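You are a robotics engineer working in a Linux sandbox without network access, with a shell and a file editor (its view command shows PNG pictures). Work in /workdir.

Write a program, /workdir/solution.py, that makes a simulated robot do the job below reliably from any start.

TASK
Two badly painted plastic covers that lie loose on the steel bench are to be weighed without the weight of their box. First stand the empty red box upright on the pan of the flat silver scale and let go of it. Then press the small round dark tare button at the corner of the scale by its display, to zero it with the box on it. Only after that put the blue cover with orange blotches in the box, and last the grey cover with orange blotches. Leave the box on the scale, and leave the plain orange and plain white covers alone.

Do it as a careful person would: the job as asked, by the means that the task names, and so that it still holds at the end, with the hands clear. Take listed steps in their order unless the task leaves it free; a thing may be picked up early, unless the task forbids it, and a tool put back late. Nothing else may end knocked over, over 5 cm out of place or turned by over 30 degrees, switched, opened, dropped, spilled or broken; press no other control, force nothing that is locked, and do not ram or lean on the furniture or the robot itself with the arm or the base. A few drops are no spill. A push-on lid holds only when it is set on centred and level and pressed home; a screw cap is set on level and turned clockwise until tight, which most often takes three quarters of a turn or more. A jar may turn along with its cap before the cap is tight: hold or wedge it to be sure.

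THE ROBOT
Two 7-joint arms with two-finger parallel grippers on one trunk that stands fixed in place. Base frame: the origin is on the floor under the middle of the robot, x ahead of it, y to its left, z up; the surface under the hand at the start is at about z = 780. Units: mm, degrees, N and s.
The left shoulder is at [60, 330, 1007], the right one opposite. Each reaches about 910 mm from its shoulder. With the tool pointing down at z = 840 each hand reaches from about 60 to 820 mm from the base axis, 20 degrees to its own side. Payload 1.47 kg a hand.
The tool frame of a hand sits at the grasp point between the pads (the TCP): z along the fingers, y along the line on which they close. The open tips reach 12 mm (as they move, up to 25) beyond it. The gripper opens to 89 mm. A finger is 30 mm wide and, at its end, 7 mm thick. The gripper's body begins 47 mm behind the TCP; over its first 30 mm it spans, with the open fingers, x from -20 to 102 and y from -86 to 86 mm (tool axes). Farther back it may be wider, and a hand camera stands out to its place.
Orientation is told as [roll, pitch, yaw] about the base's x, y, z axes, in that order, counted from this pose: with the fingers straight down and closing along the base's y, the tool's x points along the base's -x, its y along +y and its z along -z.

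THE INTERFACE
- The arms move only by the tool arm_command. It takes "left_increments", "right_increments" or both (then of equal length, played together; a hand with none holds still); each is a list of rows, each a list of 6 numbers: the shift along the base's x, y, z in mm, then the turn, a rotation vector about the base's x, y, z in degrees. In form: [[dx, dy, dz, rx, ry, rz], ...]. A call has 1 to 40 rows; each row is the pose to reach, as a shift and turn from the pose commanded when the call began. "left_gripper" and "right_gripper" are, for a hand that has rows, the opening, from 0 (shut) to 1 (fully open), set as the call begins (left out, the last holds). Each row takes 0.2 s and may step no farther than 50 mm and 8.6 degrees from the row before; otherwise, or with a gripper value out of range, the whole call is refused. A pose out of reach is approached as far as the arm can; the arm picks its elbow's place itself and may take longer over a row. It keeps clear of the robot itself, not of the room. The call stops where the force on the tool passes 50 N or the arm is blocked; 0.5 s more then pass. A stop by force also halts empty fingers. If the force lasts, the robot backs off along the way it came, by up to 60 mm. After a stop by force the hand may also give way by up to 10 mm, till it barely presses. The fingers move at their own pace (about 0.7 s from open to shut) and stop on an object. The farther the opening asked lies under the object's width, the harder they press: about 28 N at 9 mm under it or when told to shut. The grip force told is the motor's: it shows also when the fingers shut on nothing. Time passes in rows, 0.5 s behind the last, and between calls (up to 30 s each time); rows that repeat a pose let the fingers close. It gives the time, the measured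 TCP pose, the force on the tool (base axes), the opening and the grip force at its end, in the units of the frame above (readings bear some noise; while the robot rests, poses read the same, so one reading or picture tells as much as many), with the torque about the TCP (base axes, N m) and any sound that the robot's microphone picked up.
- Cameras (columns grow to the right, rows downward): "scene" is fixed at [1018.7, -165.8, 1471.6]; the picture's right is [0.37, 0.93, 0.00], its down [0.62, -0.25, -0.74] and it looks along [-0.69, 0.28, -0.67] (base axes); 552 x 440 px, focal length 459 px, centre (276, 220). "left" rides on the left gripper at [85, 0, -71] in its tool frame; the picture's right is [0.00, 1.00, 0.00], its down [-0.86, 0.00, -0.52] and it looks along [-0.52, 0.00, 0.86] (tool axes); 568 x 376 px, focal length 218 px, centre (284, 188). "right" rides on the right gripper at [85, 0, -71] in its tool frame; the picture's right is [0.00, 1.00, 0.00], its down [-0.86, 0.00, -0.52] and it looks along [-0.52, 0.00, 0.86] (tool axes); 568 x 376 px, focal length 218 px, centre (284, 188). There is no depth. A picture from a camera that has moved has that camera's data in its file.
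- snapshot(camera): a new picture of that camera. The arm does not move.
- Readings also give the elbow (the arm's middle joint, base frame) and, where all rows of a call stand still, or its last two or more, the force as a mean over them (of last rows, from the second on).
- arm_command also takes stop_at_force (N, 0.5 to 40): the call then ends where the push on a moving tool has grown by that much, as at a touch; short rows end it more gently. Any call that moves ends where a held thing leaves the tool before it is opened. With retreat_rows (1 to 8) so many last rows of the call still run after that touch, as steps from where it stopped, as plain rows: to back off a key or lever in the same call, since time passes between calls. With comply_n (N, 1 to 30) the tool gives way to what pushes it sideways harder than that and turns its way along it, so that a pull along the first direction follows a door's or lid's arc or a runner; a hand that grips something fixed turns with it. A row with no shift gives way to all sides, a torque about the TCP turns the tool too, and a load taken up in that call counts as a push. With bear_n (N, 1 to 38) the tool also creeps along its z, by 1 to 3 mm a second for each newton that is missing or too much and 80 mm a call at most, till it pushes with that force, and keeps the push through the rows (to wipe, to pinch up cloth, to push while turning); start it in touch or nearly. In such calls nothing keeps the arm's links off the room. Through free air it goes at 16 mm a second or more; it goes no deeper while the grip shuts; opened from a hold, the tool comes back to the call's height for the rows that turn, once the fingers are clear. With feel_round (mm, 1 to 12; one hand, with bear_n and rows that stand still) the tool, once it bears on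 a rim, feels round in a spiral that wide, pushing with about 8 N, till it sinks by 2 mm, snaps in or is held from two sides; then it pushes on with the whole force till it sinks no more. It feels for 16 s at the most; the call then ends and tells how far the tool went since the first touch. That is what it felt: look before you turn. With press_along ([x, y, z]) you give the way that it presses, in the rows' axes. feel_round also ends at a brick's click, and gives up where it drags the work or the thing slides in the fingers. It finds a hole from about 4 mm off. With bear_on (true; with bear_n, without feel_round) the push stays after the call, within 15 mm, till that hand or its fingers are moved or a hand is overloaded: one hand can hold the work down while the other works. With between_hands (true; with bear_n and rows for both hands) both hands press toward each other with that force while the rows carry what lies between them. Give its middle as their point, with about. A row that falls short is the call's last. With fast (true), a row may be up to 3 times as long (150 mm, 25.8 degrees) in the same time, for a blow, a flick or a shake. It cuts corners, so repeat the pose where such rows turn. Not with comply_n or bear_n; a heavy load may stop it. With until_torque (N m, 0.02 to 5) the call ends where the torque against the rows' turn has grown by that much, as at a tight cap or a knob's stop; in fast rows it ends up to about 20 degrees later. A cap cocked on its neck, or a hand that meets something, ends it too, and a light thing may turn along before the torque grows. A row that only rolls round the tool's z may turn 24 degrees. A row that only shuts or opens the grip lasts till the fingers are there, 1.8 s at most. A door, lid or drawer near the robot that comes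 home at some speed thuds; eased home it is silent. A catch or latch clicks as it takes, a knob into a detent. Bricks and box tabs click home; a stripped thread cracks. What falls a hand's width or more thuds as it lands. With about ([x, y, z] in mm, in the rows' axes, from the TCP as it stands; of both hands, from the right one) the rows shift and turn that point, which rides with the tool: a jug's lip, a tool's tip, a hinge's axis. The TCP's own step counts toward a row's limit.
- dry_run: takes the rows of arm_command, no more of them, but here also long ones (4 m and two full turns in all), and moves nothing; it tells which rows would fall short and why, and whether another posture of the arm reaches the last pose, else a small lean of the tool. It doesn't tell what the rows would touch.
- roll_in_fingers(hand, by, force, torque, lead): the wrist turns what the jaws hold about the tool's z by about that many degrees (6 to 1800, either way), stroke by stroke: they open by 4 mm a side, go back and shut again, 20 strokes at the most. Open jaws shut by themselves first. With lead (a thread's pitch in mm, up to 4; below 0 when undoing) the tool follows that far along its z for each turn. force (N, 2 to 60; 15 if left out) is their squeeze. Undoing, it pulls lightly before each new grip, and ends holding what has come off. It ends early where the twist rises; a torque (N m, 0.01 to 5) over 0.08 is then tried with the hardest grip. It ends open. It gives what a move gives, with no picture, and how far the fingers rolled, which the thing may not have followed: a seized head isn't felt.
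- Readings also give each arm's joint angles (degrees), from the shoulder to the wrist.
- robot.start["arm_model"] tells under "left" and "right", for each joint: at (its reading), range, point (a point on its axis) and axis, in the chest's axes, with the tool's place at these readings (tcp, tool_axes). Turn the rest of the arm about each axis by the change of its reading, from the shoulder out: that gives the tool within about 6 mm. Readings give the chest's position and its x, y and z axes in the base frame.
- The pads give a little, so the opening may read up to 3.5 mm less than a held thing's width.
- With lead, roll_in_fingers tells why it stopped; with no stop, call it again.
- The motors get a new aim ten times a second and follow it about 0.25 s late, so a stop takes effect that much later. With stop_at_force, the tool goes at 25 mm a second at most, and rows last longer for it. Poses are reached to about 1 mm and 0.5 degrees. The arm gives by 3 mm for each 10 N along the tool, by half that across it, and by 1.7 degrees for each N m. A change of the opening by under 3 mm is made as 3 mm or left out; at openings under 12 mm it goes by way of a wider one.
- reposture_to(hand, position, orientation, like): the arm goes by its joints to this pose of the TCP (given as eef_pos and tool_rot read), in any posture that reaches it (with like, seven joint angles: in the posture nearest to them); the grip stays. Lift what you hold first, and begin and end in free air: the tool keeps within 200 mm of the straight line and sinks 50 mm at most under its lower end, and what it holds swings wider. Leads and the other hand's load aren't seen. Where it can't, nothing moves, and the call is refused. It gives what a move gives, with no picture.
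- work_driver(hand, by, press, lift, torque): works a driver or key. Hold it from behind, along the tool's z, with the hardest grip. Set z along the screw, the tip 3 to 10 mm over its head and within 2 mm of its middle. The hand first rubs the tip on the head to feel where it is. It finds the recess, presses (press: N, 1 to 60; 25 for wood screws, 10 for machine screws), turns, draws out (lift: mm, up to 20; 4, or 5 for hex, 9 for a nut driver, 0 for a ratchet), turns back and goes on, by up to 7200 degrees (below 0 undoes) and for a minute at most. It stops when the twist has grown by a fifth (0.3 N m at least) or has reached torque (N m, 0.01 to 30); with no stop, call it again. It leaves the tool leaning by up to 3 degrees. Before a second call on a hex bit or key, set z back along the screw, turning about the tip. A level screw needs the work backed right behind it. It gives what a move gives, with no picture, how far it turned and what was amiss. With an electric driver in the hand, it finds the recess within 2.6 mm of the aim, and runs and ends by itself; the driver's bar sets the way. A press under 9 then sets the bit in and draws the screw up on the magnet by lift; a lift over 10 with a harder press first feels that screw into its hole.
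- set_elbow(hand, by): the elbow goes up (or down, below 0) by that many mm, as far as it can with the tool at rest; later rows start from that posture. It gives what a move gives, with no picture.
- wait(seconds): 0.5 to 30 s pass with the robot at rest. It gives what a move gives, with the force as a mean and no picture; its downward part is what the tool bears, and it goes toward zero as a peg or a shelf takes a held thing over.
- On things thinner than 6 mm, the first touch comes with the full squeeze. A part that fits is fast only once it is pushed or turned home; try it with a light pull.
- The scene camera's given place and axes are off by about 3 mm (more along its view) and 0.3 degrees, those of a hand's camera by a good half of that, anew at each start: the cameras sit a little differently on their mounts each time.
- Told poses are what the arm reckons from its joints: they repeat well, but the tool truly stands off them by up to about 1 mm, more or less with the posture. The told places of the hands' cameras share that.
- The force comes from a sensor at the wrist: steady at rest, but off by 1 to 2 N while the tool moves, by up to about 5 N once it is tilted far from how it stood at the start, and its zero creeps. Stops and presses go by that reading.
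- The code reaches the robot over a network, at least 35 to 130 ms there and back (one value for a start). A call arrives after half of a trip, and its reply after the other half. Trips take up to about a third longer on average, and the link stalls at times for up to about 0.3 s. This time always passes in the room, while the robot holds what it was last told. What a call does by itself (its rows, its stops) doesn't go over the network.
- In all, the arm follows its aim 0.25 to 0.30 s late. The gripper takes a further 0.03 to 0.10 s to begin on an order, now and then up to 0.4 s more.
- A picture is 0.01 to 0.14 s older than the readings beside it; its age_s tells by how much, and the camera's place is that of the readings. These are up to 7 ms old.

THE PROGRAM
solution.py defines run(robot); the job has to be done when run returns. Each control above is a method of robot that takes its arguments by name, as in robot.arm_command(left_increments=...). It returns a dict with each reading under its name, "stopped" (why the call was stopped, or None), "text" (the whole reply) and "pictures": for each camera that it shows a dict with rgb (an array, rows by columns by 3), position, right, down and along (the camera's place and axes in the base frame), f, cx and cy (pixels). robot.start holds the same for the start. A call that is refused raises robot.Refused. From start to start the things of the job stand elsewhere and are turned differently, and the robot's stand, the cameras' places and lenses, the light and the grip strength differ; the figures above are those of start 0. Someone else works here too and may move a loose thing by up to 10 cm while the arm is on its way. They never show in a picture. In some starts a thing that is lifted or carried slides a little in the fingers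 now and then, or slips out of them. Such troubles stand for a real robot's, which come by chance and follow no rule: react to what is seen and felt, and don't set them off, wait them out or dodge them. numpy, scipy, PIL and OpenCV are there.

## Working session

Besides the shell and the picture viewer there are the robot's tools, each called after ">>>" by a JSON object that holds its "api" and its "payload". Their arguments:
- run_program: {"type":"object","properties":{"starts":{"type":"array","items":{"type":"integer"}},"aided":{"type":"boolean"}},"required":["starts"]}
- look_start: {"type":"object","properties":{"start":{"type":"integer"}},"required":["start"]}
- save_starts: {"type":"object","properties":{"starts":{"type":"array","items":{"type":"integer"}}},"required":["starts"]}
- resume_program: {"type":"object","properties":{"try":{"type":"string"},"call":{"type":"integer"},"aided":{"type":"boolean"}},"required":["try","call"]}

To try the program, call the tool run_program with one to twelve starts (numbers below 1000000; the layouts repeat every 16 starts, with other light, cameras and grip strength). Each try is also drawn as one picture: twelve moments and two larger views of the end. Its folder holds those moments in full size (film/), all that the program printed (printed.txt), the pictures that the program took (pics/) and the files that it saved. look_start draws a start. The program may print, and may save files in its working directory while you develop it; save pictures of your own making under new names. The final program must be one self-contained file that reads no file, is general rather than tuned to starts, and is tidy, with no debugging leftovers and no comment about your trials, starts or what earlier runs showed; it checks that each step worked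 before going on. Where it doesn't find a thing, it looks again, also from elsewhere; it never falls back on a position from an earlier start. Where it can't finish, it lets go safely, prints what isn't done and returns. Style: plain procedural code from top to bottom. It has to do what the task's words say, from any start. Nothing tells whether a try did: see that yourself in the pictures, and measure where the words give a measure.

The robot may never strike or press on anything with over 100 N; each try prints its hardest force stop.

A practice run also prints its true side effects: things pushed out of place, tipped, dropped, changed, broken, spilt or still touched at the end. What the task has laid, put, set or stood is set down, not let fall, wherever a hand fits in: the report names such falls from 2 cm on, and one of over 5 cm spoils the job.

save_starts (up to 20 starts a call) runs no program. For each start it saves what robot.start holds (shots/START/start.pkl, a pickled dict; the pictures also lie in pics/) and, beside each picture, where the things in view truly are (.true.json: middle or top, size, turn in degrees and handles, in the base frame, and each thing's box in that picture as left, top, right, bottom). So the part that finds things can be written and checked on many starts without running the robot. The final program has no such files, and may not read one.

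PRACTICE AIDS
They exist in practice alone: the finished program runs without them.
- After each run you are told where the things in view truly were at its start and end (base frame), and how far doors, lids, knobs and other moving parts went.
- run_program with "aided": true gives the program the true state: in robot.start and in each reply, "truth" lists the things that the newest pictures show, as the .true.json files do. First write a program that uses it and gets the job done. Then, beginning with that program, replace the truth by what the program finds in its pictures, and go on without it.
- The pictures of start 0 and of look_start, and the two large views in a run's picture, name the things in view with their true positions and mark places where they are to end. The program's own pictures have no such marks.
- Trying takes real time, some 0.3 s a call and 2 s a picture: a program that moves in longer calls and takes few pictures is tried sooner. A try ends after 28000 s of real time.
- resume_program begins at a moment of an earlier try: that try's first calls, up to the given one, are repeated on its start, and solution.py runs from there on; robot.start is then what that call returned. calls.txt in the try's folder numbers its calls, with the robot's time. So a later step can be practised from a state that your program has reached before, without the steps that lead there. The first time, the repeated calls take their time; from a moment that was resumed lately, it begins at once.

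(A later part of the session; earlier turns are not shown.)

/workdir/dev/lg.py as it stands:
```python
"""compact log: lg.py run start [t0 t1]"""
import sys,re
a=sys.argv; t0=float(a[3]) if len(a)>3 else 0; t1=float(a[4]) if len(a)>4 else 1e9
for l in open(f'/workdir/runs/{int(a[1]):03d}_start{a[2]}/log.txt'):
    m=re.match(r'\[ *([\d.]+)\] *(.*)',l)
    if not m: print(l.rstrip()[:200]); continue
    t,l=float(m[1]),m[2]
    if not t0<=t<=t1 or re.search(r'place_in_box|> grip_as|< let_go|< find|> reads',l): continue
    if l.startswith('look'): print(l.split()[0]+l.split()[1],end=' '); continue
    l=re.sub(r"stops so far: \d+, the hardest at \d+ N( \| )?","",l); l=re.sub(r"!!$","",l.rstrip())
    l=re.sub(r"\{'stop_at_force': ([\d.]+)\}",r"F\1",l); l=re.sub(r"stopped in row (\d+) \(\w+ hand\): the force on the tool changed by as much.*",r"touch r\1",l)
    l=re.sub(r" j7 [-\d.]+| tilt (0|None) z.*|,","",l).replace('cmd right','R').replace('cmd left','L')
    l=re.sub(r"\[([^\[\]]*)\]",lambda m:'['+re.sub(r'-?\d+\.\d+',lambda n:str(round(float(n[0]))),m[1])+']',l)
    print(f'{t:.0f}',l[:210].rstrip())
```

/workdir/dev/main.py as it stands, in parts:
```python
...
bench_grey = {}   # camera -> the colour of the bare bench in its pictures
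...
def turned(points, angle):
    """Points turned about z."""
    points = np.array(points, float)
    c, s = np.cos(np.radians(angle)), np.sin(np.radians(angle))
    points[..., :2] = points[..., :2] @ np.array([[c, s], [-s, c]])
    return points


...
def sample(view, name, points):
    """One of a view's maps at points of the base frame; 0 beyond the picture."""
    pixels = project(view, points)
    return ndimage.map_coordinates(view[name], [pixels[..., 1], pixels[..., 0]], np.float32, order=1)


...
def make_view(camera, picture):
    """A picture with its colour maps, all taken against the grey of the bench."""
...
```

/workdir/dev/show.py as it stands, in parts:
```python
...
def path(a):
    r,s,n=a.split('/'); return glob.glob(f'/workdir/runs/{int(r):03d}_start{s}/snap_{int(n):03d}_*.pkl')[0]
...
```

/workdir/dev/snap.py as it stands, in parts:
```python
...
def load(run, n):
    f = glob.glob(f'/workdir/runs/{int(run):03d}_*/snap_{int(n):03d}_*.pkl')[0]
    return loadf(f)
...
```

```bash
cd /workdir; python3 dev/sm.py 24 | sed -E 's/, [0-9]+:tilt scr [0-9]+//g; s/the commanded pose is now the measured one//g; s/stopped in row [0-9]+ //g' | cut -c1-420; python3 dev/lg.py 24 116 100 215 | cut -c1-150 | grep -v "see scale" | head -90
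```

```text
024_start112 | 79:"(right hand): the held thing left the tool; ", 79:put_down_here right blue
024_start113 | 
024_start114 | 59:aside left blue
024_start115 | 
024_start116 | 99:err-grey 12.8/-1.5, 106:"(right hand): the held thing left the tool; ", 106:put_down_here right grey, 130:"(right hand): the held thing left the tool; ", 130:put_down_here right grey, 156:"(right hand): the held thing left the tool; ", 156:put_down_here right grey, 186:no-blue
024_start117 | 
024_start118 | 53:aside left blue, 110:"(right hand): the held thing left the tool; ", 110:put_down_here right blue, 136:"(right hand): the held thing left the tool; ", 136:put_down_here right blue, 153:err-blue 34.0/20.5, 153:pickfail
024_start119 | 
024_start120 | 71:no-blue, 76:pickfail
024_start121 | 42:tarefail, 87:aside left blue
024_start122 | 
024_start123 | 69:"(right hand): the held thing left the tool; ", 69:put_down_here right blue, 87:err-blue 16.6/0.0, 87:pickfail
101 R 4 [304 51 810 -133] w 24.4 gf 15.8 Fz 0.0
101 < pick_up [[0 0 30 180] 'arr(952 3)']
103 R 3 [304 51 858 -133] w 24.4 gf 16.3 Fz -0.3
106 R 17 [520 -70 858 -52] w 20.4 gf 0.0 Fz 0.0  !!stopped in row 14 (right hand): the held thing left the tool; the commanded pose is now the measure
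106 > put_down_here right grey
110 R 6 [520 -70 965 -52] w 20.4 gf 0.0 Fz -0.3
112 R 4 [520 -70 965 -52] w 88.8 gf 0.1 Fz 0.1
112 > find grey right
look15 look16 112 see grey [438 -102 780 146] err 1.5 -0.5 tilt 90 z [780 805]
112 < put_down_here None
112 > check_box
114 R 7 [660 -195 962 -22] w 88.8 gf 0.1 Fz -0.5
look17 114 see box [680 -190 798 90] err 1.7 0.0
114 see blue [668 -223 802 -217] err 0.6 0.8
114 < check_box ['blue']
114 > pick_up right grey []
119 R 19 [437 -103 895 -125] w 88.8 gf 0.1 Fz -0.3
look18 119 see grey [438 -103 780 146] err 2.4 -0.5 tilt 90 z [780 805]
120 R 1 [437 -103 884 -125] w 88.8 gf 0.0 Fz -0.1
124 R 20 [438 -104 804 -124] w 88.8 gf 0.0 Fz -0.2 F4
look19 124 see grey [436 -103 780 147] err 2.5 1.0 tilt 90 z [780 805]
126 R 4 [438 -103 804 -124] w 71.2 gf 17.4 Fz -0.1
126 < pick_up [[0 0 24 90] 'arr(1075 3)']
129 R 3 [438 -104 852 -124] w 71.2 gf 15.7 Fz -0.2
130 R 7 [499 -121 852 -134] w 67.2 gf 0.0 Fz 0.0  !!stopped in row 4 (right hand): the held thing left the tool; the commanded pose is now the measure
130 > put_down_here right grey
134 R 6 [499 -122 965 -134] w 67.2 gf 0.0 Fz -0.3
136 R 4 [499 -122 965 -134] w 88.8 gf 0.0 Fz -0.2
136 > find grey right
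look20 look21 136 see grey [442 -104 780 153] err 3.8 -1.0 tilt 90 z [780 805]
136 < put_down_here None
136 > check_box
141 R 21 [660 -194 963 -22] w 88.8 gf 0.0 Fz -0.1
look22 141 see box [679 -191 798 90] err 0.8 0.0
141 see blue [666 -223 802 -218] err 0.7 -0.2
141 < check_box ['blue']
141 > pick_up right grey []
145 R 18 [442 -105 894 -117] w 88.8 gf 0.0 Fz -0.1
look23 145 see grey [439 -104 780 153] err 2.9 -1.0 tilt 90 z [780 805]
146 R 1 [438 -103 884 -117] w 88.8 gf 0.0 Fz -0.4
151 R 21 [439 -104 803 -117] w 88.8 gf 0.0 Fz -0.2 F4
look24 151 see grey [439 -103 780 153] err 2.0 -1.0 tilt 90 z [780 805]
153 R 4 [440 -104 804 -117] w 71.6 gf 18.4 Fz 0.1
153 < pick_up [[0 0 24 90] 'arr(950 3)']
155 R 3 [439 -104 852 -117] w 71.6 gf 18.2 Fz -0.5
156 R 7 [505 -124 851 -131] w 67.2 gf 0.0 Fz -0.3  !!stopped in row 5 (right hand): the held thing left the tool; the commanded pose is now the measur
156 > put_down_here right grey
160 R 6 [504 -124 965 -131] w 67.2 gf 0.1 Fz -0.2
162 R 4 [505 -124 965 -131] w 88.8 gf 0.1 Fz -0.4
162 > find grey right
look25 look26 162 see grey [489 -69 780 150] err 2.6 -3.0 tilt 90 z [780 805]
162 < put_down_here None
162 > check_box
167 R 20 [659 -195 963 -23] w 88.8 gf 0.1 Fz -0.1
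look27 167 see box [679 -191 798 90] err 1.2 0.0
167 see blue [666 -223 802 -218] err 0.7 -0.2
167 < check_box ['blue']
167 > pick_up right grey []
171 R 18 [489 -70 894 -120] w 88.8 gf 0.2 Fz -0.2
look28 171 see grey [487 -67 780 152] err 2.9 -0.5 tilt 90 z [780 805]
172 R 1 [487 -67 884 -118] w 88.8 gf 0.0 Fz -0.2
177 R 20 [487 -66 804 -117] w 88.8 gf 0.0 Fz -0.3 F4
look29 177 see grey [488 -67 780 152] err 1.9 -0.5 tilt 90 z [780 805]
179 R 4 [487 -66 804 -117] w 71.6 gf 16.0 Fz -0.3
179 < pick_up [[0 0 24 90] 'arr(691 3)']
181 R 3 [487 -67 852 -117] w 71.6 gf 15.9 Fz -0.7
183 R 5 [543 -98 852 -140] w 71.6 gf 15.3 Fz -0.8
184 R 4 [542 -98 907 -140] w 71.6 gf 15.9 Fz -0.3
186 R 9 [680 -177 906 -140] w 71.6 gf 16.3 Fz -0.4
look30 186 see box [679 -192 798 90] err 0.8 0.0
186 see blue NOT SEEN
188 R 1 [678 -177 907 -140] w 71.6 gf 16.0 Fz -0.2
188 > lower right 818.1
195 R 30 [678 -177 834 -141] w 71.6 gf 16.8 Fz -0.4 F2.5
196 R 7 [678 -177 826 -140] w 71.6 gf 16.3 Fz 0.0 F2.5 !!touch r5
198 R 4 [678 -176 826 -140] w 71.6 gf 15.7 Fz 0.0 F4.0 !!touch r3
198 < lower True
199 R 4 [678 -178 827 -140] w 84.8 gf 0.0 Fz -0.3
201 R 4 [679 -178 897 -141] w 84.8 gf 0.0 Fz -0.3
201 > check_box
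206 R 22 [659 -195 962 -23] w 88.8 gf 0.0 Fz 0.0
look31 206 see box [679 -191 798 90] err 0.8 0.0
206 see blue [666 -223 802 -216] err 0.7 1.8
206 see grey [680 -172 802 128] err 3.1 -1.5 tilt 90 z [802 827]
206 < check_box ['blue' 'grey']
213 R 14 [320 -400 1060 -55] w 88.8 gf 0.1 Fz -0.4
```

```bash
cd /workdir && python3 - <<'E'
import glob,re,sys,pickle,numpy as np
sys.path.insert(0,'dev')
import main
for f in sorted(glob.glob('runs/0[12]*/log.txt')):
    if int(f[5:8])<12: continue
    L=open(f).read().split('\n'); p0=None
    for i,l in enumerate(L):
        m=re.search(r'cmd (\w+) \d+ \[([^\]]+)\]',l)
        if m: p=np.array(eval(m[2]))
        if '< pick_up [' in l: p0=p
        if 'left the tool' in l:
            s=[x for x in L[i:i+14] if re.search(r'see (blue|grey) \[',x)]
            if not s: print(f[5:17],'?'); continue
            q=np.array(eval(re.search(r'see \w+ \[([^\]]+)\]',s[0])[1])); d=main.turned(q[:2]-p[:2],-p[3])
            print(f[5:17],'pick',p0[:2].round(),'slip',p.round(),'moved',(q[:2]-p[:2]).round(),'tool-frame',d.round(), re.search(r'tilt \d+',s[0]) and re.search(r'tilt \d+',s[0])[0])
# front edge
for st in (0,1,6,9,11):
    s=pickle.load(open(f'shots/{st}/start.pkl','rb')); main.bench_grey.clear()
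    out=[]
    for cam in ('right','left'):
        v=main.make_view(cam,s['pictures'][cam])
        for y in (0,100,250):
            xs=np.arange(60,330,3.); b=main.sample(v,'light',np.stack([xs,0*xs+y,0*xs+780],-1))
            k=np.nonzero(b<-0.7)[0]; out.append(xs[k[-1]] if len(k) else None)
    print(st,out)
E
```

```text
012_start14/ pick [404. 226.] slip [500.  16. 857. -19.] moved [ 4. 20.] tool-frame [-2. 20.] tilt 112
012_start24/ pick [460. 217.] slip [490. 123. 858. -94.] moved [-30.  29.] tool-frame [-27. -32.] tilt 90
013_start26/ pick [272. 113.] slip [408.  -7. 858. -44.] moved [-0. 58.] tool-frame [-41.  41.] tilt 180
013_start31/ pick [363. 169.] slip [488. -45. 913. -20.] moved [ -5. -20.] tool-frame [  2. -21.] tilt 144
014_start39/ pick [590.  35.] slip [615. -32. 858. -19.] moved [-26. -24.] tool-frame [-16. -32.] tilt 90
014_start43/ pick [ 388. -152.] slip [ 412. -147.  858. -157.] moved [-30.  39.] tool-frame [ 13. -47.] tilt 90
014_start43/ pick [ 390. -117.] slip [ 574. -105.  912.  -35.] moved [-31.   4.] tool-frame [-28. -15.] tilt 180
015_start44/ pick [385.  58.] slip [476. -11. 857. -58.] moved [-15.  20.] tool-frame [-25.  -2.] tilt 0
015_start45/ pick [412.  35.] slip [412.  35. 858. -38.] moved [-3. -2.] tool-frame [-2. -3.] tilt 90
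015_start45/ pick [391.  36.] slip [ 454.   10.  857. -100.] moved [-22.  27.] tool-frame [-23. -26.] tilt 90
015_start48/ pick [242. 247.] slip [ 356.  150.  856. -118.] moved [-86.  87.] tool-frame [ -37. -116.] tilt 90
016_start54/ pick [485. 280.] slip [ 431.  124.  858. -144.] moved [ 30. -73.] tool-frame [20. 76.] tilt 90
016_start55/ pick [419. 239.] slip [474. 141. 857. -79.] moved [-94.  42.] tool-frame [-59. -84.] tilt 112
016_start55/ pick [380. 183.] slip [554. -27. 852. -35.] moved [-21.  23.] tool-frame [-30.   7.] tilt 112
020_start105 pick [418. 280.] slip [418. 280. 858. 128.] moved [-59. -48.] tool-frame [-2. 76.] tilt 112
020_start45/ pick [272. 100.] slip [478. -26. 858. -43.] moved [-32.   4.] tool-frame [-26. -19.] tilt 0
024_start112 pick [353. 275.] slip [503.  68. 913. -36.] moved [-9. 25.] tool-frame [-22.  15.] tilt 90
024_start116 pick [304.  51.] slip [520. -70. 858. -52.] moved [-83. -33.] tool-frame [-26. -85.] tilt 90
024_start116 pick [ 438. -103.] slip [ 499. -121.  852. -134.] moved [-57.  17.] tool-frame [ 27. -53.] tilt 90
024_start116 pick [ 440. -104.] slip [ 505. -124.  851. -131.] moved [-16.  55.] tool-frame [-31. -48.] tilt 90
024_start118 pick [429. 126.] slip [534.  -3. 857. -52.] moved [68. 56.] tool-frame [-2. 88.] tilt 90
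024_start118 pick [597.  52.] slip [603.  31. 852. -67.] moved [ -8. -21.] tool-frame [ 16. -16.] tilt 144
024_start123 pick [419. 254.] slip [462. 130. 857. -63.] moved [-106.   36.] tool-frame [-80. -78.] tilt 90
0 [None, None, np.float64(231.0), None, None, None]
1 [np.float64(288.0), None, None, np.float64(228.0), np.float64(228.0), np.float64(228.0)]
6 [np.float64(279.0), np.float64(279.0), np.float64(279.0), np.float64(279.0), np.float64(279.0), np.float64(279.0)]
9 [None, None, np.float64(318.0), np.float64(228.0), np.float64(228.0), np.float64(228.0)]
11 [None, None, None, None, None, None]
```

>>> {"api": "run_program", "payload": {"starts": [124,125,126,127,128,129,130,131,132,133], "aided": true}}

```text
start 124: the program ran to its end; ended at 136 s after 74 calls; force stops 0; side effects: none; picture: runs/025_start124/film.png
truly, at the start (base frame, mm): red reject box middle [500.0, 70.0, 807.0], turned -90.0 degrees; parts scale pan top [628.0, -140.0, 798.0], turned -90.0 degrees; parts scale tare button middle [524.0, -195.0, 799.0], slid to -0.0 (shut 0.0, open 2.0); scrapped cover middle [460.0, 239.0, 795.0], turned 83.0 degrees; scrapped cover middle [258.0, 109.0, 795.0], turned 68.0 degrees; loose bench cover middle [535.0, 280.0, 795.0], turned -10.0 degrees; parts scale middle [610.0, -140.0, 789.0], turned -90.0 degrees; loose bench cover middle [530.0, 400.0, 795.0], turned -65.0 degrees; loose bench cover middle [605.0, 330.0, 795.0], turned -85.0 degrees
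truly, at the end (base frame, mm): red reject box middle [626.0, -141.0, 825.0], turned -89.0 degrees; parts scale pan top [628.0, -140.0, 798.0], turned -90.0 degrees; parts scale tare button middle [524.0, -195.0, 799.0], slid to -0.0 (shut 0.0, open 2.0); scrapped cover middle [615.0, -171.0, 817.0], turned 144.0 degrees; scrapped cover middle [632.0, -115.0, 817.0], turned 142.0 degrees; tray ticket middle [550.0, -350.0, 780.0], turned -86.0 degrees; marker pen middle [570.0, -480.0, 789.0], turned -20.0 degrees; loose bench cover middle [535.0, 520.0, 795.0], turned -96.0 degrees; loose bench cover middle [530.0, 400.0, 795.0], turned -65.0 degrees; masking tape middle [570.0, -610.0, 792.0], turned -90.0 degrees; rubber stamp middle [670.0, -310.0, 819.0], turned -90.0 degrees
truly, parts that move: parts scale tare button slides from 0 (shut) to 2 (open) mm: -0 at the start, -0 to 2 on the way, -0 at the end; stop button slides from 0 (shut) to 5 (open) mm: -0 at the start, -0 to -0 on the way, -0 at the end; zero button slides from 0 (shut) to 5 (open) mm: -0 at the start, -0 to -0 on the way, -0 at the end; speed dial turns from -90 (shut) to 90 (open) degrees: 0 at the start, 0 to 0 on the way, 0 at the end; start button slides from 0 (shut) to 5 (open) mm: -0 at the start, -0 to -0 on the way, -0 at the end; emergency stop slides from 0 (shut) to 8 (open) mm: 0 at the start, 0 to 0 on the way, 0 at the end; main switch turns from 0 (shut) to 90 (open) degrees: 90 at the start, 90 to 90 on the way, 90 at the end
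Done: the box stands on the tared scale with both covers in it.

start 125: the program ran to its end; ended at 133 s after 74 calls; force stops 0; side effects: none; picture: runs/025_start125/film.png
truly, at the start (base frame, mm): red reject box middle [534.0, 139.0, 807.0], turned -21.0 degrees; parts scale pan top [628.0, -90.0, 798.0], turned -90.0 degrees; parts scale tare button middle [524.0, -145.0, 799.0], slid to -0.0 (shut 0.0, open 2.0); scrapped cover middle [356.0, 126.0, 795.0], turned -41.0 degrees; scrapped cover middle [269.0, 98.0, 795.0], turned 39.0 degrees; parts scale middle [610.0, -90.0, 789.0], turned -90.0 degrees; tray ticket middle [550.0, -300.0, 780.0], turned -86.0 degrees; loose bench cover middle [535.0, 330.0, 795.0], turned -10.0 degrees; rubber stamp middle [670.0, -260.0, 819.0], turned -90.0 degrees; zero button middle [810.0, -169.0, 952.0], slid to -0.0 (shut 0.0, open 5.0); loose bench cover middle [530.0, 450.0, 795.0], turned -65.0 degrees; loose bench cover middle [605.0, 380.0, 795.0], turned -85.0 degrees; marker pen middle [570.0, -430.0, 789.0], turned -20.0 degrees; stop button middle [810.0, -111.0, 891.0], slid to -0.0 (shut 0.0, open 5.0); speed dial middle [805.0, -179.0, 873.0], turned to 0.0 degrees (shut -90.0, open 90.0); emergency stop middle [789.0, -209.0, 828.0], slid to 0.0 (shut 0.0, open 8.0)
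truly, at the end (base frame, mm): red reject box middle [625.0, -93.0, 825.0], turned -89.0 degrees; parts scale pan top [628.0, -90.0, 798.0], turned -90.0 degrees; parts scale tare button middle [524.0, -145.0, 799.0], slid to -0.0 (shut 0.0, open 2.0); scrapped cover middle [637.0, -62.0, 817.0], turned -39.0 degrees; scrapped cover middle [618.0, -119.0, 817.0], turned 141.0 degrees; marker pen middle [570.0, -430.0, 789.0], turned -20.0 degrees; tray ticket middle [550.0, -300.0, 780.0], turned -86.0 degrees; masking tape middle [570.0, -560.0, 792.0], turned -90.0 degrees; loose bench cover middle [530.0, 450.0, 795.0], turned -65.0 degrees; loose bench cover middle [535.0, 570.0, 795.0], turned -96.0 degrees
truly, parts that move: parts scale tare button slides from 0 (shut) to 2 (open) mm: -0 at the start, -0 to 2 on the way, -0 at the end; zero button slides from 0 (shut) to 5 (open) mm: -0 at the start, -0 to -0 on the way, -0 at the end; stop button slides from 0 (shut) to 5 (open) mm: -0 at the start, -0 to -0 on the way, -0 at the end; speed dial turns from -90 (shut) to 90 (open) degrees: 0 at the start, 0 to 0 on the way, 0 at the end; emergency stop slides from 0 (shut) to 8 (open) mm: 0 at the start, 0 to 0 on the way, 0 at the end; start button slides from 0 (shut) to 5 (open) mm: -0 at the start, -0 to -0 on the way, -0 at the end; main switch turns from 0 (shut) to 90 (open) degrees: 90 at the start, 90 to 90 on the way, 90 at the end
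Done: the box stands on the tared scale with both covers in it.

start 126: the program ran to its end; ended at 243 s after 136 calls; force stops 0; side effects: none; picture: runs/025_start126/film.png
truly, at the start (base frame, mm): red reject box middle [521.0, 155.0, 807.0], turned 81.0 degrees; parts scale pan top [578.0, -140.0, 798.0], turned -90.0 degrees; parts scale tare button middle [474.0, -195.0, 799.0], slid to -0.0 (shut 0.0, open 2.0); scrapped cover middle [402.0, 224.0, 795.0], turned 105.0 degrees; scrapped cover middle [305.0, 88.0, 795.0], turned -132.0 degrees; loose bench cover middle [485.0, 280.0, 795.0], turned -10.0 degrees; loose bench cover middle [555.0, 330.0, 795.0], turned -85.0 degrees; parts scale middle [560.0, -140.0, 789.0], turned -90.0 degrees; loose bench cover middle [480.0, 400.0, 795.0], turned -65.0 degrees; unpainted cover middle [655.0, 130.0, 799.0], turned -92.0 degrees; unpainted cover middle [657.0, 50.0, 799.0], turned -92.0 degrees; yellow blanks box middle [685.0, 90.0, 807.0], turned -90.0 degrees; unpainted cover middle [711.0, 130.0, 799.0], turned -87.0 degrees; loose bench cover middle [565.0, 440.0, 795.0], turned -104.0 degrees; tray ticket middle [500.0, -350.0, 780.0], turned -86.0 degrees; zero button middle [759.0, -219.0, 952.0], slid to -0.0 (shut 0.0, open 5.0)
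truly, at the end (base frame, mm): red reject box middle [579.0, -137.0, 825.0], turned 91.0 degrees; parts scale pan top [578.0, -140.0, 798.0], turned -90.0 degrees; parts scale tare button middle [474.0, -195.0, 799.0], slid to -0.0 (shut 0.0, open 2.0); scrapped cover middle [545.0, -137.0, 814.0], turned -93.0 degrees; scrapped cover middle [597.0, -139.0, 817.0], turned 82.0 degrees; tray ticket middle [500.0, -350.0, 780.0], turned -86.0 degrees; marker pen middle [520.0, -480.0, 789.0], turned -20.0 degrees; loose bench cover middle [485.0, 520.0, 795.0], turned -96.0 degrees; loose bench cover middle [480.0, 400.0, 795.0], turned -65.0 degrees; masking tape middle [520.0, -610.0, 792.0], turned -90.0 degrees; rubber stamp middle [620.0, -310.0, 819.0], turned -90.0 degrees; loose bench cover middle [560.0, 550.0, 795.0], turned -82.0 degrees; ink pad middle [675.0, -418.0, 788.0], turned -90.0 degrees; loose bench cover middle [565.0, 440.0, 795.0], turned -104.0 degrees; parts scale middle [560.0, -140.0, 789.0], turned -90.0 degrees; loose bench cover middle [485.0, 280.0, 795.0], turned -10.0 degrees
truly, parts that move: parts scale tare button slides from 0 (shut) to 2 (open) mm: -0 at the start, -0 to 2 on the way, -0 at the end; zero button slides from 0 (shut) to 5 (open) mm: -0 at the start, -0 to -0 on the way, -0 at the end; start button slides from 0 (shut) to 5 (open) mm: -0 at the start, -0 to -0 on the way, -0 at the end; stop button slides from 0 (shut) to 5 (open) mm: -0 at the start, -0 to -0 on the way, -0 at the end; speed dial turns from -90 (shut) to 90 (open) degrees: 0 at the start, 0 to 0 on the way, 0 at the end; emergency stop slides from 0 (shut) to 8 (open) mm: 0 at the start, 0 to 0 on the way, 0 at the end; main switch turns from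 0 (shut) to 90 (open) degrees: 90 at the start, 90 to 90 on the way, 90 at the end
Done: the box stands on the tared scale with both covers in it.

start 127: the program ran to its end; ended at 155 s after 82 calls; force stops 0; side effects: none; picture: runs/025_start127/film.png
truly, at the start (base frame, mm): red reject box middle [505.0, -6.0, 807.0], turned 10.0 degrees; parts scale pan top [578.0, -190.0, 798.0], turned -90.0 degrees; parts scale tare button middle [474.0, -245.0, 799.0], slid to -0.0 (shut 0.0, open 2.0); scrapped cover middle [363.0, 166.0, 795.0], turned 134.0 degrees; scrapped cover middle [258.0, 50.0, 795.0], turned 103.0 degrees; loose bench cover middle [485.0, 230.0, 795.0], turned -10.0 degrees; loose bench cover middle [555.0, 280.0, 795.0], turned -85.0 degrees; unpainted cover middle [655.0, 80.0, 799.0], turned -92.0 degrees; unpainted cover middle [657.0, 0.0, 799.0], turned -92.0 degrees; parts scale middle [560.0, -190.0, 789.0], turned -90.0 degrees; loose bench cover middle [480.0, 350.0, 795.0], turned -65.0 degrees; tray ticket middle [500.0, -400.0, 780.0], turned -86.0 degrees; yellow blanks box middle [685.0, 40.0, 807.0], turned -90.0 degrees; unpainted cover middle [711.0, 80.0, 799.0], turned -87.0 degrees; rubber stamp middle [620.0, -360.0, 819.0], turned -90.0 degrees; unpainted cover middle [713.0, 0.0, 799.0], turned -93.0 degrees
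truly, at the end (base frame, mm): red reject box middle [578.0, -188.0, 825.0], turned 90.0 degrees; parts scale pan top [578.0, -190.0, 798.0], turned -90.0 degrees; parts scale tare button middle [474.0, -245.0, 799.0], slid to -0.0 (shut 0.0, open 2.0); scrapped cover middle [594.0, -156.0, 817.0], turned 139.0 degrees; scrapped cover middle [576.0, -215.0, 817.0], turned 143.0 degrees; tray ticket middle [500.0, -400.0, 780.0], turned -86.0 degrees; marker pen middle [520.0, -530.0, 789.0], turned -20.0 degrees; loose bench cover middle [485.0, 470.0, 795.0], turned -96.0 degrees; rubber stamp middle [620.0, -360.0, 819.0], turned -90.0 degrees; loose bench cover middle [480.0, 350.0, 795.0], turned -65.0 degrees; parts scale middle [560.0, -190.0, 789.0], turned -90.0 degrees; masking tape middle [520.0, -660.0, 792.0], turned -90.0 degrees; loose bench cover middle [560.0, 500.0, 795.0], turned -82.0 degrees; ink pad middle [675.0, -468.0, 788.0], turned -90.0 degrees; loose bench cover middle [565.0, 390.0, 795.0], turned -104.0 degrees
truly, parts that move: parts scale tare button slides from 0 (shut) to 2 (open) mm: -0 at the start, -0 to 2 on the way, -0 at the end; zero button slides from 0 (shut) to 5 (open) mm: -0 at the start, -0 to -0 on the way, -0 at the end; stop button slides from 0 (shut) to 5 (open) mm: -0 at the start, -0 to -0 on the way, -0 at the end; speed dial turns from -90 (shut) to 90 (open) degrees: 0 at the start, 0 to 0 on the way, 0 at the end; start button slides from 0 (shut) to 5 (open) mm: -0 at the start, -0 to -0 on the way, -0 at the end; emergency stop slides from 0 (shut) to 8 (open) mm: 0 at the start, 0 to 0 on the way, 0 at the end; main switch turns from 0 (shut) to 90 (open) degrees: 90 at the start, 90 to 90 on the way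, 90 at the end
Done: the box stands on the tared scale with both covers in it.

start 128: the program ran to its end; ended at 171 s after 91 calls; force stops 0; side effects: none; picture: runs/025_start128/film.png
truly, at the start (base frame, mm): red reject box middle [510.0, 104.0, 807.0], turned 180.0 degrees; parts scale pan top [578.0, -90.0, 798.0], turned -90.0 degrees; parts scale tare button middle [474.0, -145.0, 799.0], slid to -0.0 (shut 0.0, open 2.0); scrapped cover middle [351.0, 271.0, 795.0], turned 87.0 degrees; scrapped cover middle [243.0, 245.0, 795.0], turned 149.0 degrees; loose bench cover middle [485.0, 330.0, 795.0], turned -10.0 degrees; parts scale middle [560.0, -90.0, 789.0], turned -90.0 degrees; loose bench cover middle [555.0, 380.0, 795.0], turned -85.0 degrees; tray ticket middle [500.0, -300.0, 780.0], turned -86.0 degrees; loose bench cover middle [480.0, 450.0, 795.0], turned -65.0 degrees; rubber stamp middle [620.0, -260.0, 819.0], turned -90.0 degrees; unpainted cover middle [655.0, 180.0, 799.0], turned -92.0 degrees; zero button middle [760.0, -169.0, 952.0], slid to -0.0 (shut 0.0, open 5.0); unpainted cover middle [657.0, 100.0, 799.0], turned -92.0 degrees; loose bench cover middle [565.0, 490.0, 795.0], turned -104.0 degrees; yellow blanks box middle [685.0, 140.0, 807.0], turned -90.0 degrees
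truly, at the end (base frame, mm): red reject box middle [576.0, -92.0, 825.0], turned -90.0 degrees; parts scale pan top [578.0, -90.0, 798.0], turned -90.0 degrees; parts scale tare button middle [474.0, -145.0, 799.0], slid to -0.0 (shut 0.0, open 2.0); scrapped cover middle [539.0, -89.0, 817.0], turned 90.0 degrees; scrapped cover middle [587.0, -57.0, 817.0], turned -40.0 degrees; marker pen middle [520.0, -430.0, 789.0], turned -20.0 degrees; tray ticket middle [500.0, -300.0, 780.0], turned -86.0 degrees; masking tape middle [520.0, -560.0, 792.0], turned -90.0 degrees; loose bench cover middle [485.0, 570.0, 795.0], turned -96.0 degrees; loose bench cover middle [480.0, 450.0, 795.0], turned -65.0 degrees; rubber stamp middle [620.0, -260.0, 819.0], turned -90.0 degrees; loose bench cover middle [485.0, 330.0, 795.0], turned -10.0 degrees; loose bench cover middle [565.0, 490.0, 795.0], turned -104.0 degrees; loose bench cover middle [560.0, 600.0, 795.0], turned -82.0 degrees; ink pad middle [675.0, -368.0, 788.0], turned -90.0 degrees; loose bench cover middle [555.0, 380.0, 795.0], turned -85.0 degrees
truly, parts that move: parts scale tare button slides from 0 (shut) to 2 (open) mm: -0 at the start, -0 to 2 on the way, -0 at the end; zero button slides from 0 (shut) to 5 (open) mm: -0 at the start, -0 to -0 on the way, -0 at the end; stop button slides from 0 (shut) to 5 (open) mm: -0 at the start, -0 to -0 on the way, -0 at the end; start button slides from 0 (shut) to 5 (open) mm: -0 at the start, -0 to -0 on the way, -0 at the end; speed dial turns from -90 (shut) to 90 (open) degrees: 0 at the start, 0 to 0 on the way, 0 at the end; emergency stop slides from 0 (shut) to 8 (open) mm: 0 at the start, 0 to 0 on the way, 0 at the end; main switch turns from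 0 (shut) to 90 (open) degrees: 90 at the start, 90 to 90 on the way, 90 at the end
Done: the box stands on the tared scale with both covers in it.

start 129: the program ran to its end; ended at 144 s after 74 calls; force stops 0; side effects: none; picture: runs/025_start129/film.png
truly, at the start (base frame, mm): red reject box middle [558.0, 53.0, 807.0], turned 178.0 degrees; parts scale pan top [628.0, -140.0, 798.0], turned -90.0 degrees; parts scale tare button middle [524.0, -195.0, 799.0], slid to -0.0 (shut 0.0, open 2.0); scrapped cover middle [477.0, 222.0, 795.0], turned 169.0 degrees; scrapped cover middle [292.0, 24.0, 795.0], turned 84.0 degrees; loose bench cover middle [535.0, 280.0, 795.0], turned -10.0 degrees; loose bench cover middle [605.0, 330.0, 795.0], turned -85.0 degrees; loose bench cover middle [530.0, 400.0, 795.0], turned -65.0 degrees; unpainted cover middle [705.0, 130.0, 799.0], turned -92.0 degrees; unpainted cover middle [707.0, 50.0, 799.0], turned -92.0 degrees; yellow blanks box middle [735.0, 90.0, 807.0], turned -90.0 degrees; unpainted cover middle [761.0, 130.0, 799.0], turned -87.0 degrees; loose bench cover middle [615.0, 440.0, 795.0], turned -104.0 degrees; unpainted cover middle [763.0, 50.0, 799.0], turned -93.0 degrees; parts scale middle [610.0, -140.0, 789.0], turned -90.0 degrees
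truly, at the end (base frame, mm): red reject box middle [626.0, -138.0, 825.0], turned -90.0 degrees; parts scale pan top [628.0, -140.0, 798.0], turned -90.0 degrees; parts scale tare button middle [524.0, -195.0, 799.0], slid to -0.0 (shut 0.0, open 2.0); scrapped cover middle [617.0, -174.0, 817.0], turned 143.0 degrees; scrapped cover middle [635.0, -116.0, 817.0], turned 141.0 degrees; tray ticket middle [550.0, -350.0, 780.0], turned -86.0 degrees; marker pen middle [570.0, -480.0, 789.0], turned -20.0 degrees; loose bench cover middle [535.0, 520.0, 795.0], turned -96.0 degrees; loose bench cover middle [530.0, 400.0, 795.0], turned -65.0 degrees; masking tape middle [570.0, -610.0, 792.0], turned -90.0 degrees; rubber stamp middle [670.0, -310.0, 819.0], turned -90.0 degrees
truly, parts that move: parts scale tare button slides from 0 (shut) to 2 (open) mm: -0 at the start, -0 to 2 on the way, -0 at the end; stop button slides from 0 (shut) to 5 (open) mm: -0 at the start, -0 to -0 on the way, -0 at the end; zero button slides from 0 (shut) to 5 (open) mm: -0 at the start, -0 to -0 on the way, -0 at the end; speed dial turns from -90 (shut) to 90 (open) degrees: 0 at the start, 0 to 0 on the way, 0 at the end; start button slides from 0 (shut) to 5 (open) mm: -0 at the start, -0 to -0 on the way, -0 at the end; emergency stop slides from 0 (shut) to 8 (open) mm: 0 at the start, 0 to 0 on the way, 0 at the end; main switch turns from 0 (shut) to 90 (open) degrees: 90 at the start, 90 to 90 on the way, 90 at the end
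Done: the box stands on the tared scale with both covers in it.

start 130: the program ran to its end; ended at 175 s after 93 calls; force stops 0; side effects: none; picture: runs/025_start130/film.png
truly, at the start (base frame, mm): red reject box middle [529.0, 114.0, 807.0], turned 32.0 degrees; parts scale pan top [678.0, -90.0, 798.0], turned -90.0 degrees; parts scale tare button middle [574.0, -145.0, 799.0], slid to -0.0 (shut 0.0, open 2.0); scrapped cover middle [666.0, 147.0, 795.0], turned 90.0 degrees; scrapped cover middle [356.0, 30.0, 795.0], turned 37.0 degrees; loose bench cover middle [585.0, 330.0, 795.0], turned -10.0 degrees; loose bench cover middle [655.0, 380.0, 795.0], turned -85.0 degrees; loose bench cover middle [580.0, 450.0, 795.0], turned -65.0 degrees; unpainted cover middle [755.0, 180.0, 799.0], turned -92.0 degrees; unpainted cover middle [757.0, 100.0, 799.0], turned -92.0 degrees; parts scale middle [660.0, -90.0, 789.0], turned -90.0 degrees; yellow blanks box middle [785.0, 140.0, 807.0], turned -90.0 degrees
truly, at the end (base frame, mm): red reject box middle [676.0, -91.0, 825.0], turned 91.0 degrees; parts scale pan top [678.0, -90.0, 798.0], turned -90.0 degrees; parts scale tare button middle [574.0, -145.0, 799.0], slid to -0.0 (shut 0.0, open 2.0); scrapped cover middle [691.0, -58.0, 817.0], turned 142.0 degrees; scrapped cover middle [675.0, -115.0, 817.0], turned 146.0 degrees; marker pen middle [620.0, -430.0, 789.0], turned -20.0 degrees; tray ticket middle [600.0, -300.0, 780.0], turned -86.0 degrees; masking tape middle [620.0, -560.0, 792.0], turned -90.0 degrees; loose bench cover middle [580.0, 450.0, 795.0], turned -65.0 degrees
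truly, parts that move: parts scale tare button slides from 0 (shut) to 2 (open) mm: -0 at the start, -0 to 2 on the way, -0 at the end; stop button slides from 0 (shut) to 5 (open) mm: -0 at the start, -0 to -0 on the way, -0 at the end; zero button slides from 0 (shut) to 5 (open) mm: -0 at the start, -0 to -0 on the way, -0 at the end; speed dial turns from -90 (shut) to 90 (open) degrees: 0 at the start, 0 to 0 on the way, 0 at the end; start button slides from 0 (shut) to 5 (open) mm: -0 at the start, -0 to -0 on the way, -0 at the end; emergency stop slides from 0 (shut) to 8 (open) mm: 0 at the start, 0 to 0 on the way, 0 at the end; main switch turns from 0 (shut) to 90 (open) degrees: 90 at the start, 90 to 90 on the way, 90 at the end
Done: the box stands on the tared scale with both covers in it.

start 131: the program ran to its end; ended at 147 s after 85 calls; force stops 0; side effects: none; picture: runs/025_start131/film.png
truly, at the start (base frame, mm): red reject box middle [532.0, 52.0, 807.0], turned -157.0 degrees; parts scale pan top [628.0, -140.0, 798.0], turned -90.0 degrees; parts scale tare button middle [524.0, -195.0, 799.0], slid to -0.0 (shut 0.0, open 2.0); scrapped cover middle [492.0, 206.0, 795.0], turned -66.0 degrees; scrapped cover middle [301.0, 152.0, 795.0], turned -115.0 degrees; parts scale middle [610.0, -140.0, 789.0], turned -90.0 degrees; loose bench cover middle [535.0, 280.0, 795.0], turned -10.0 degrees; tray ticket middle [550.0, -350.0, 780.0], turned -86.0 degrees; rubber stamp middle [670.0, -310.0, 819.0], turned -90.0 degrees
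truly, at the end (base frame, mm): red reject box middle [629.0, -141.0, 825.0], turned -89.0 degrees; parts scale pan top [628.0, -140.0, 798.0], turned -90.0 degrees; parts scale tare button middle [524.0, -195.0, 799.0], slid to -0.0 (shut 0.0, open 2.0); scrapped cover middle [620.0, -173.0, 817.0], turned -37.0 degrees; scrapped cover middle [639.0, -115.0, 817.0], turned -40.0 degrees; tray ticket middle [550.0, -350.0, 780.0], turned -86.0 degrees; marker pen middle [570.0, -480.0, 789.0], turned -20.0 degrees; loose bench cover middle [535.0, 520.0, 795.0], turned -96.0 degrees; loose bench cover middle [530.0, 400.0, 795.0], turned -65.0 degrees; masking tape middle [570.0, -610.0, 792.0], turned -90.0 degrees; rubber stamp middle [670.0, -310.0, 819.0], turned -90.0 degrees
truly, parts that move: parts scale tare button slides from 0 (shut) to 2 (open) mm: -0 at the start, -0 to 2 on the way, -0 at the end; stop button slides from 0 (shut) to 5 (open) mm: -0 at the start, -0 to -0 on the way, -0 at the end; speed dial turns from -90 (shut) to 90 (open) degrees: 0 at the start, 0 to 0 on the way, 0 at the end; start button slides from 0 (shut) to 5 (open) mm: -0 at the start, -0 to -0 on the way, -0 at the end; emergency stop slides from 0 (shut) to 8 (open) mm: 0 at the start, 0 to 0 on the way, 0 at the end; main switch turns from 0 (shut) to 90 (open) degrees: 90 at the start, 90 to 90 on the way, 90 at the end
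Done: the box stands on the tared scale with both covers in it.

start 132: the program ran to its end; ended at 136 s after 74 calls; force stops 0; side effects: none; picture: runs/025_start132/film.png
truly, at the start (base frame, mm): red reject box middle [612.0, 3.0, 807.0], turned 92.0 degrees; parts scale pan top [678.0, -190.0, 798.0], turned -90.0 degrees; parts scale tare button middle [574.0, -245.0, 799.0], slid to -0.0 (shut 0.0, open 2.0); scrapped cover middle [547.0, 135.0, 795.0], turned 145.0 degrees; scrapped cover middle [305.0, 50.0, 795.0], turned -133.0 degrees; loose bench cover middle [585.0, 230.0, 795.0], turned -10.0 degrees; loose bench cover middle [580.0, 350.0, 795.0], turned -65.0 degrees; parts scale middle [660.0, -190.0, 789.0], turned -90.0 degrees; loose bench cover middle [655.0, 280.0, 795.0], turned -85.0 degrees; tray ticket middle [600.0, -400.0, 780.0], turned -86.0 degrees; loose bench cover middle [665.0, 390.0, 795.0], turned -104.0 degrees; loose bench cover middle [585.0, 470.0, 795.0], turned -96.0 degrees; rubber stamp middle [720.0, -360.0, 819.0], turned -90.0 degrees; unpainted cover middle [755.0, 80.0, 799.0], turned -92.0 degrees
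truly, at the end (base frame, mm): red reject box middle [678.0, -189.0, 825.0], turned 90.0 degrees; parts scale pan top [678.0, -190.0, 798.0], turned -90.0 degrees; parts scale tare button middle [574.0, -245.0, 799.0], slid to -0.0 (shut 0.0, open 2.0); scrapped cover middle [694.0, -160.0, 817.0], turned 141.0 degrees; scrapped cover middle [673.0, -216.0, 817.0], turned -37.0 degrees; tray ticket middle [600.0, -400.0, 780.0], turned -86.0 degrees; marker pen middle [620.0, -530.0, 789.0], turned -20.0 degrees; loose bench cover middle [585.0, 470.0, 795.0], turned -96.0 degrees
truly, parts that move: parts scale tare button slides from 0 (shut) to 2 (open) mm: -0 at the start, -0 to 2 on the way, -0 at the end; stop button slides from 0 (shut) to 5 (open) mm: -0 at the start, -0 to -0 on the way, -0 at the end; start button slides from 0 (shut) to 5 (open) mm: -0 at the start, -0 to -0 on the way, -0 at the end; speed dial turns from -90 (shut) to 90 (open) degrees: 0 at the start, 0 to 0 on the way, 0 at the end; emergency stop slides from 0 (shut) to 8 (open) mm: 0 at the start, 0 to 0 on the way, 0 at the end; main switch turns from 0 (shut) to 90 (open) degrees: 90 at the start, 90 to 90 on the way, 90 at the end
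Done: the box stands on the tared scale with both covers in it.

start 133: the program ran to its end; ended at 134 s after 74 calls; force stops 0; side effects: none; picture: runs/025_start133/film.png
truly, at the start (base frame, mm): red reject box middle [573.0, 128.0, 807.0], turned 85.0 degrees; parts scale pan top [628.0, -140.0, 798.0], turned -90.0 degrees; parts scale tare button middle [524.0, -195.0, 799.0], slid to -0.0 (shut 0.0, open 2.0); scrapped cover middle [355.0, 286.0, 795.0], turned 11.0 degrees; scrapped cover middle [281.0, 109.0, 795.0], turned -50.0 degrees; loose bench cover middle [535.0, 280.0, 795.0], turned -10.0 degrees; parts scale middle [610.0, -140.0, 789.0], turned -90.0 degrees; loose bench cover middle [530.0, 400.0, 795.0], turned -65.0 degrees; loose bench cover middle [605.0, 330.0, 795.0], turned -85.0 degrees; loose bench cover middle [615.0, 440.0, 795.0], turned -104.0 degrees; tray ticket middle [550.0, -350.0, 780.0], turned -86.0 degrees; loose bench cover middle [535.0, 520.0, 795.0], turned -96.0 degrees; unpainted cover middle [707.0, 50.0, 799.0], turned -92.0 degrees; rubber stamp middle [670.0, -310.0, 819.0], turned -90.0 degrees
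truly, at the end (base frame, mm): red reject box middle [626.0, -140.0, 825.0], turned 91.0 degrees; parts scale pan top [628.0, -140.0, 798.0], turned -90.0 degrees; parts scale tare button middle [524.0, -195.0, 799.0], slid to -0.0 (shut 0.0, open 2.0); scrapped cover middle [639.0, -108.0, 817.0], turned -38.0 degrees; scrapped cover middle [621.0, -165.0, 817.0], turned -38.0 degrees; tray ticket middle [550.0, -350.0, 780.0], turned -86.0 degrees; marker pen middle [570.0, -480.0, 789.0], turned -20.0 degrees; loose bench cover middle [535.0, 520.0, 795.0], turned -96.0 degrees; masking tape middle [570.0, -610.0, 792.0], turned -90.0 degrees; loose bench cover middle [530.0, 400.0, 795.0], turned -65.0 degrees; rubber stamp middle [670.0, -310.0, 819.0], turned -90.0 degrees
truly, parts that move: parts scale tare button slides from 0 (shut) to 2 (open) mm: -0 at the start, -0 to 2 on the way, -0 at the end; stop button slides from 0 (shut) to 5 (open) mm: -0 at the start, -0 to -0 on the way, -0 at the end; zero button slides from 0 (shut) to 5 (open) mm: -0 at the start, -0 to -0 on the way, -0 at the end; speed dial turns from -90 (shut) to 90 (open) degrees: 0 at the start, 0 to 0 on the way, 0 at the end; start button slides from 0 (shut) to 5 (open) mm: -0 at the start, -0 to -0 on the way, -0 at the end; emergency stop slides from 0 (shut) to 8 (open) mm: 0 at the start, 0 to 0 on the way, 0 at the end; main switch turns from 0 (shut) to 90 (open) degrees: 90 at the start, 90 to 90 on the way, 90 at the end
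Done: the box stands on the tared scale with both covers in it.
```

```bash
cd /workdir && python3 dev/sm.py 25 | sed -E 's/, [0-9]+:tilt scr [0-9]+//g; s/the commanded pose is now the measured one//g; s/stopped in row [0-9]+ //g' | cut -c1-420
```

```text
025_start124 | 
025_start125 | 
025_start126 | 73:"heard: thud | (right hand): the held thing left the tool; ", 73:put_down_here right blue, 80:aside left blue, 129:"(right hand): the held thing left the tool; ", 129:put_down_here right blue, 187:"(right hand): the held thing left the tool; ", 187:put_down_here right grey, 236:err-grey 10.3/-2.6
025_start127 | 73:pickfail
025_start128 | 73:"(right hand): the held thing left the tool; ", 73:put_down_here right blue
025_start129 | 
025_start130 | 58:aside left blue
025_start131 | 65:no-blue, 70:pickfail, 140:err-grey 9.1/3.5
025_start132 | 
025_start133 | 
```

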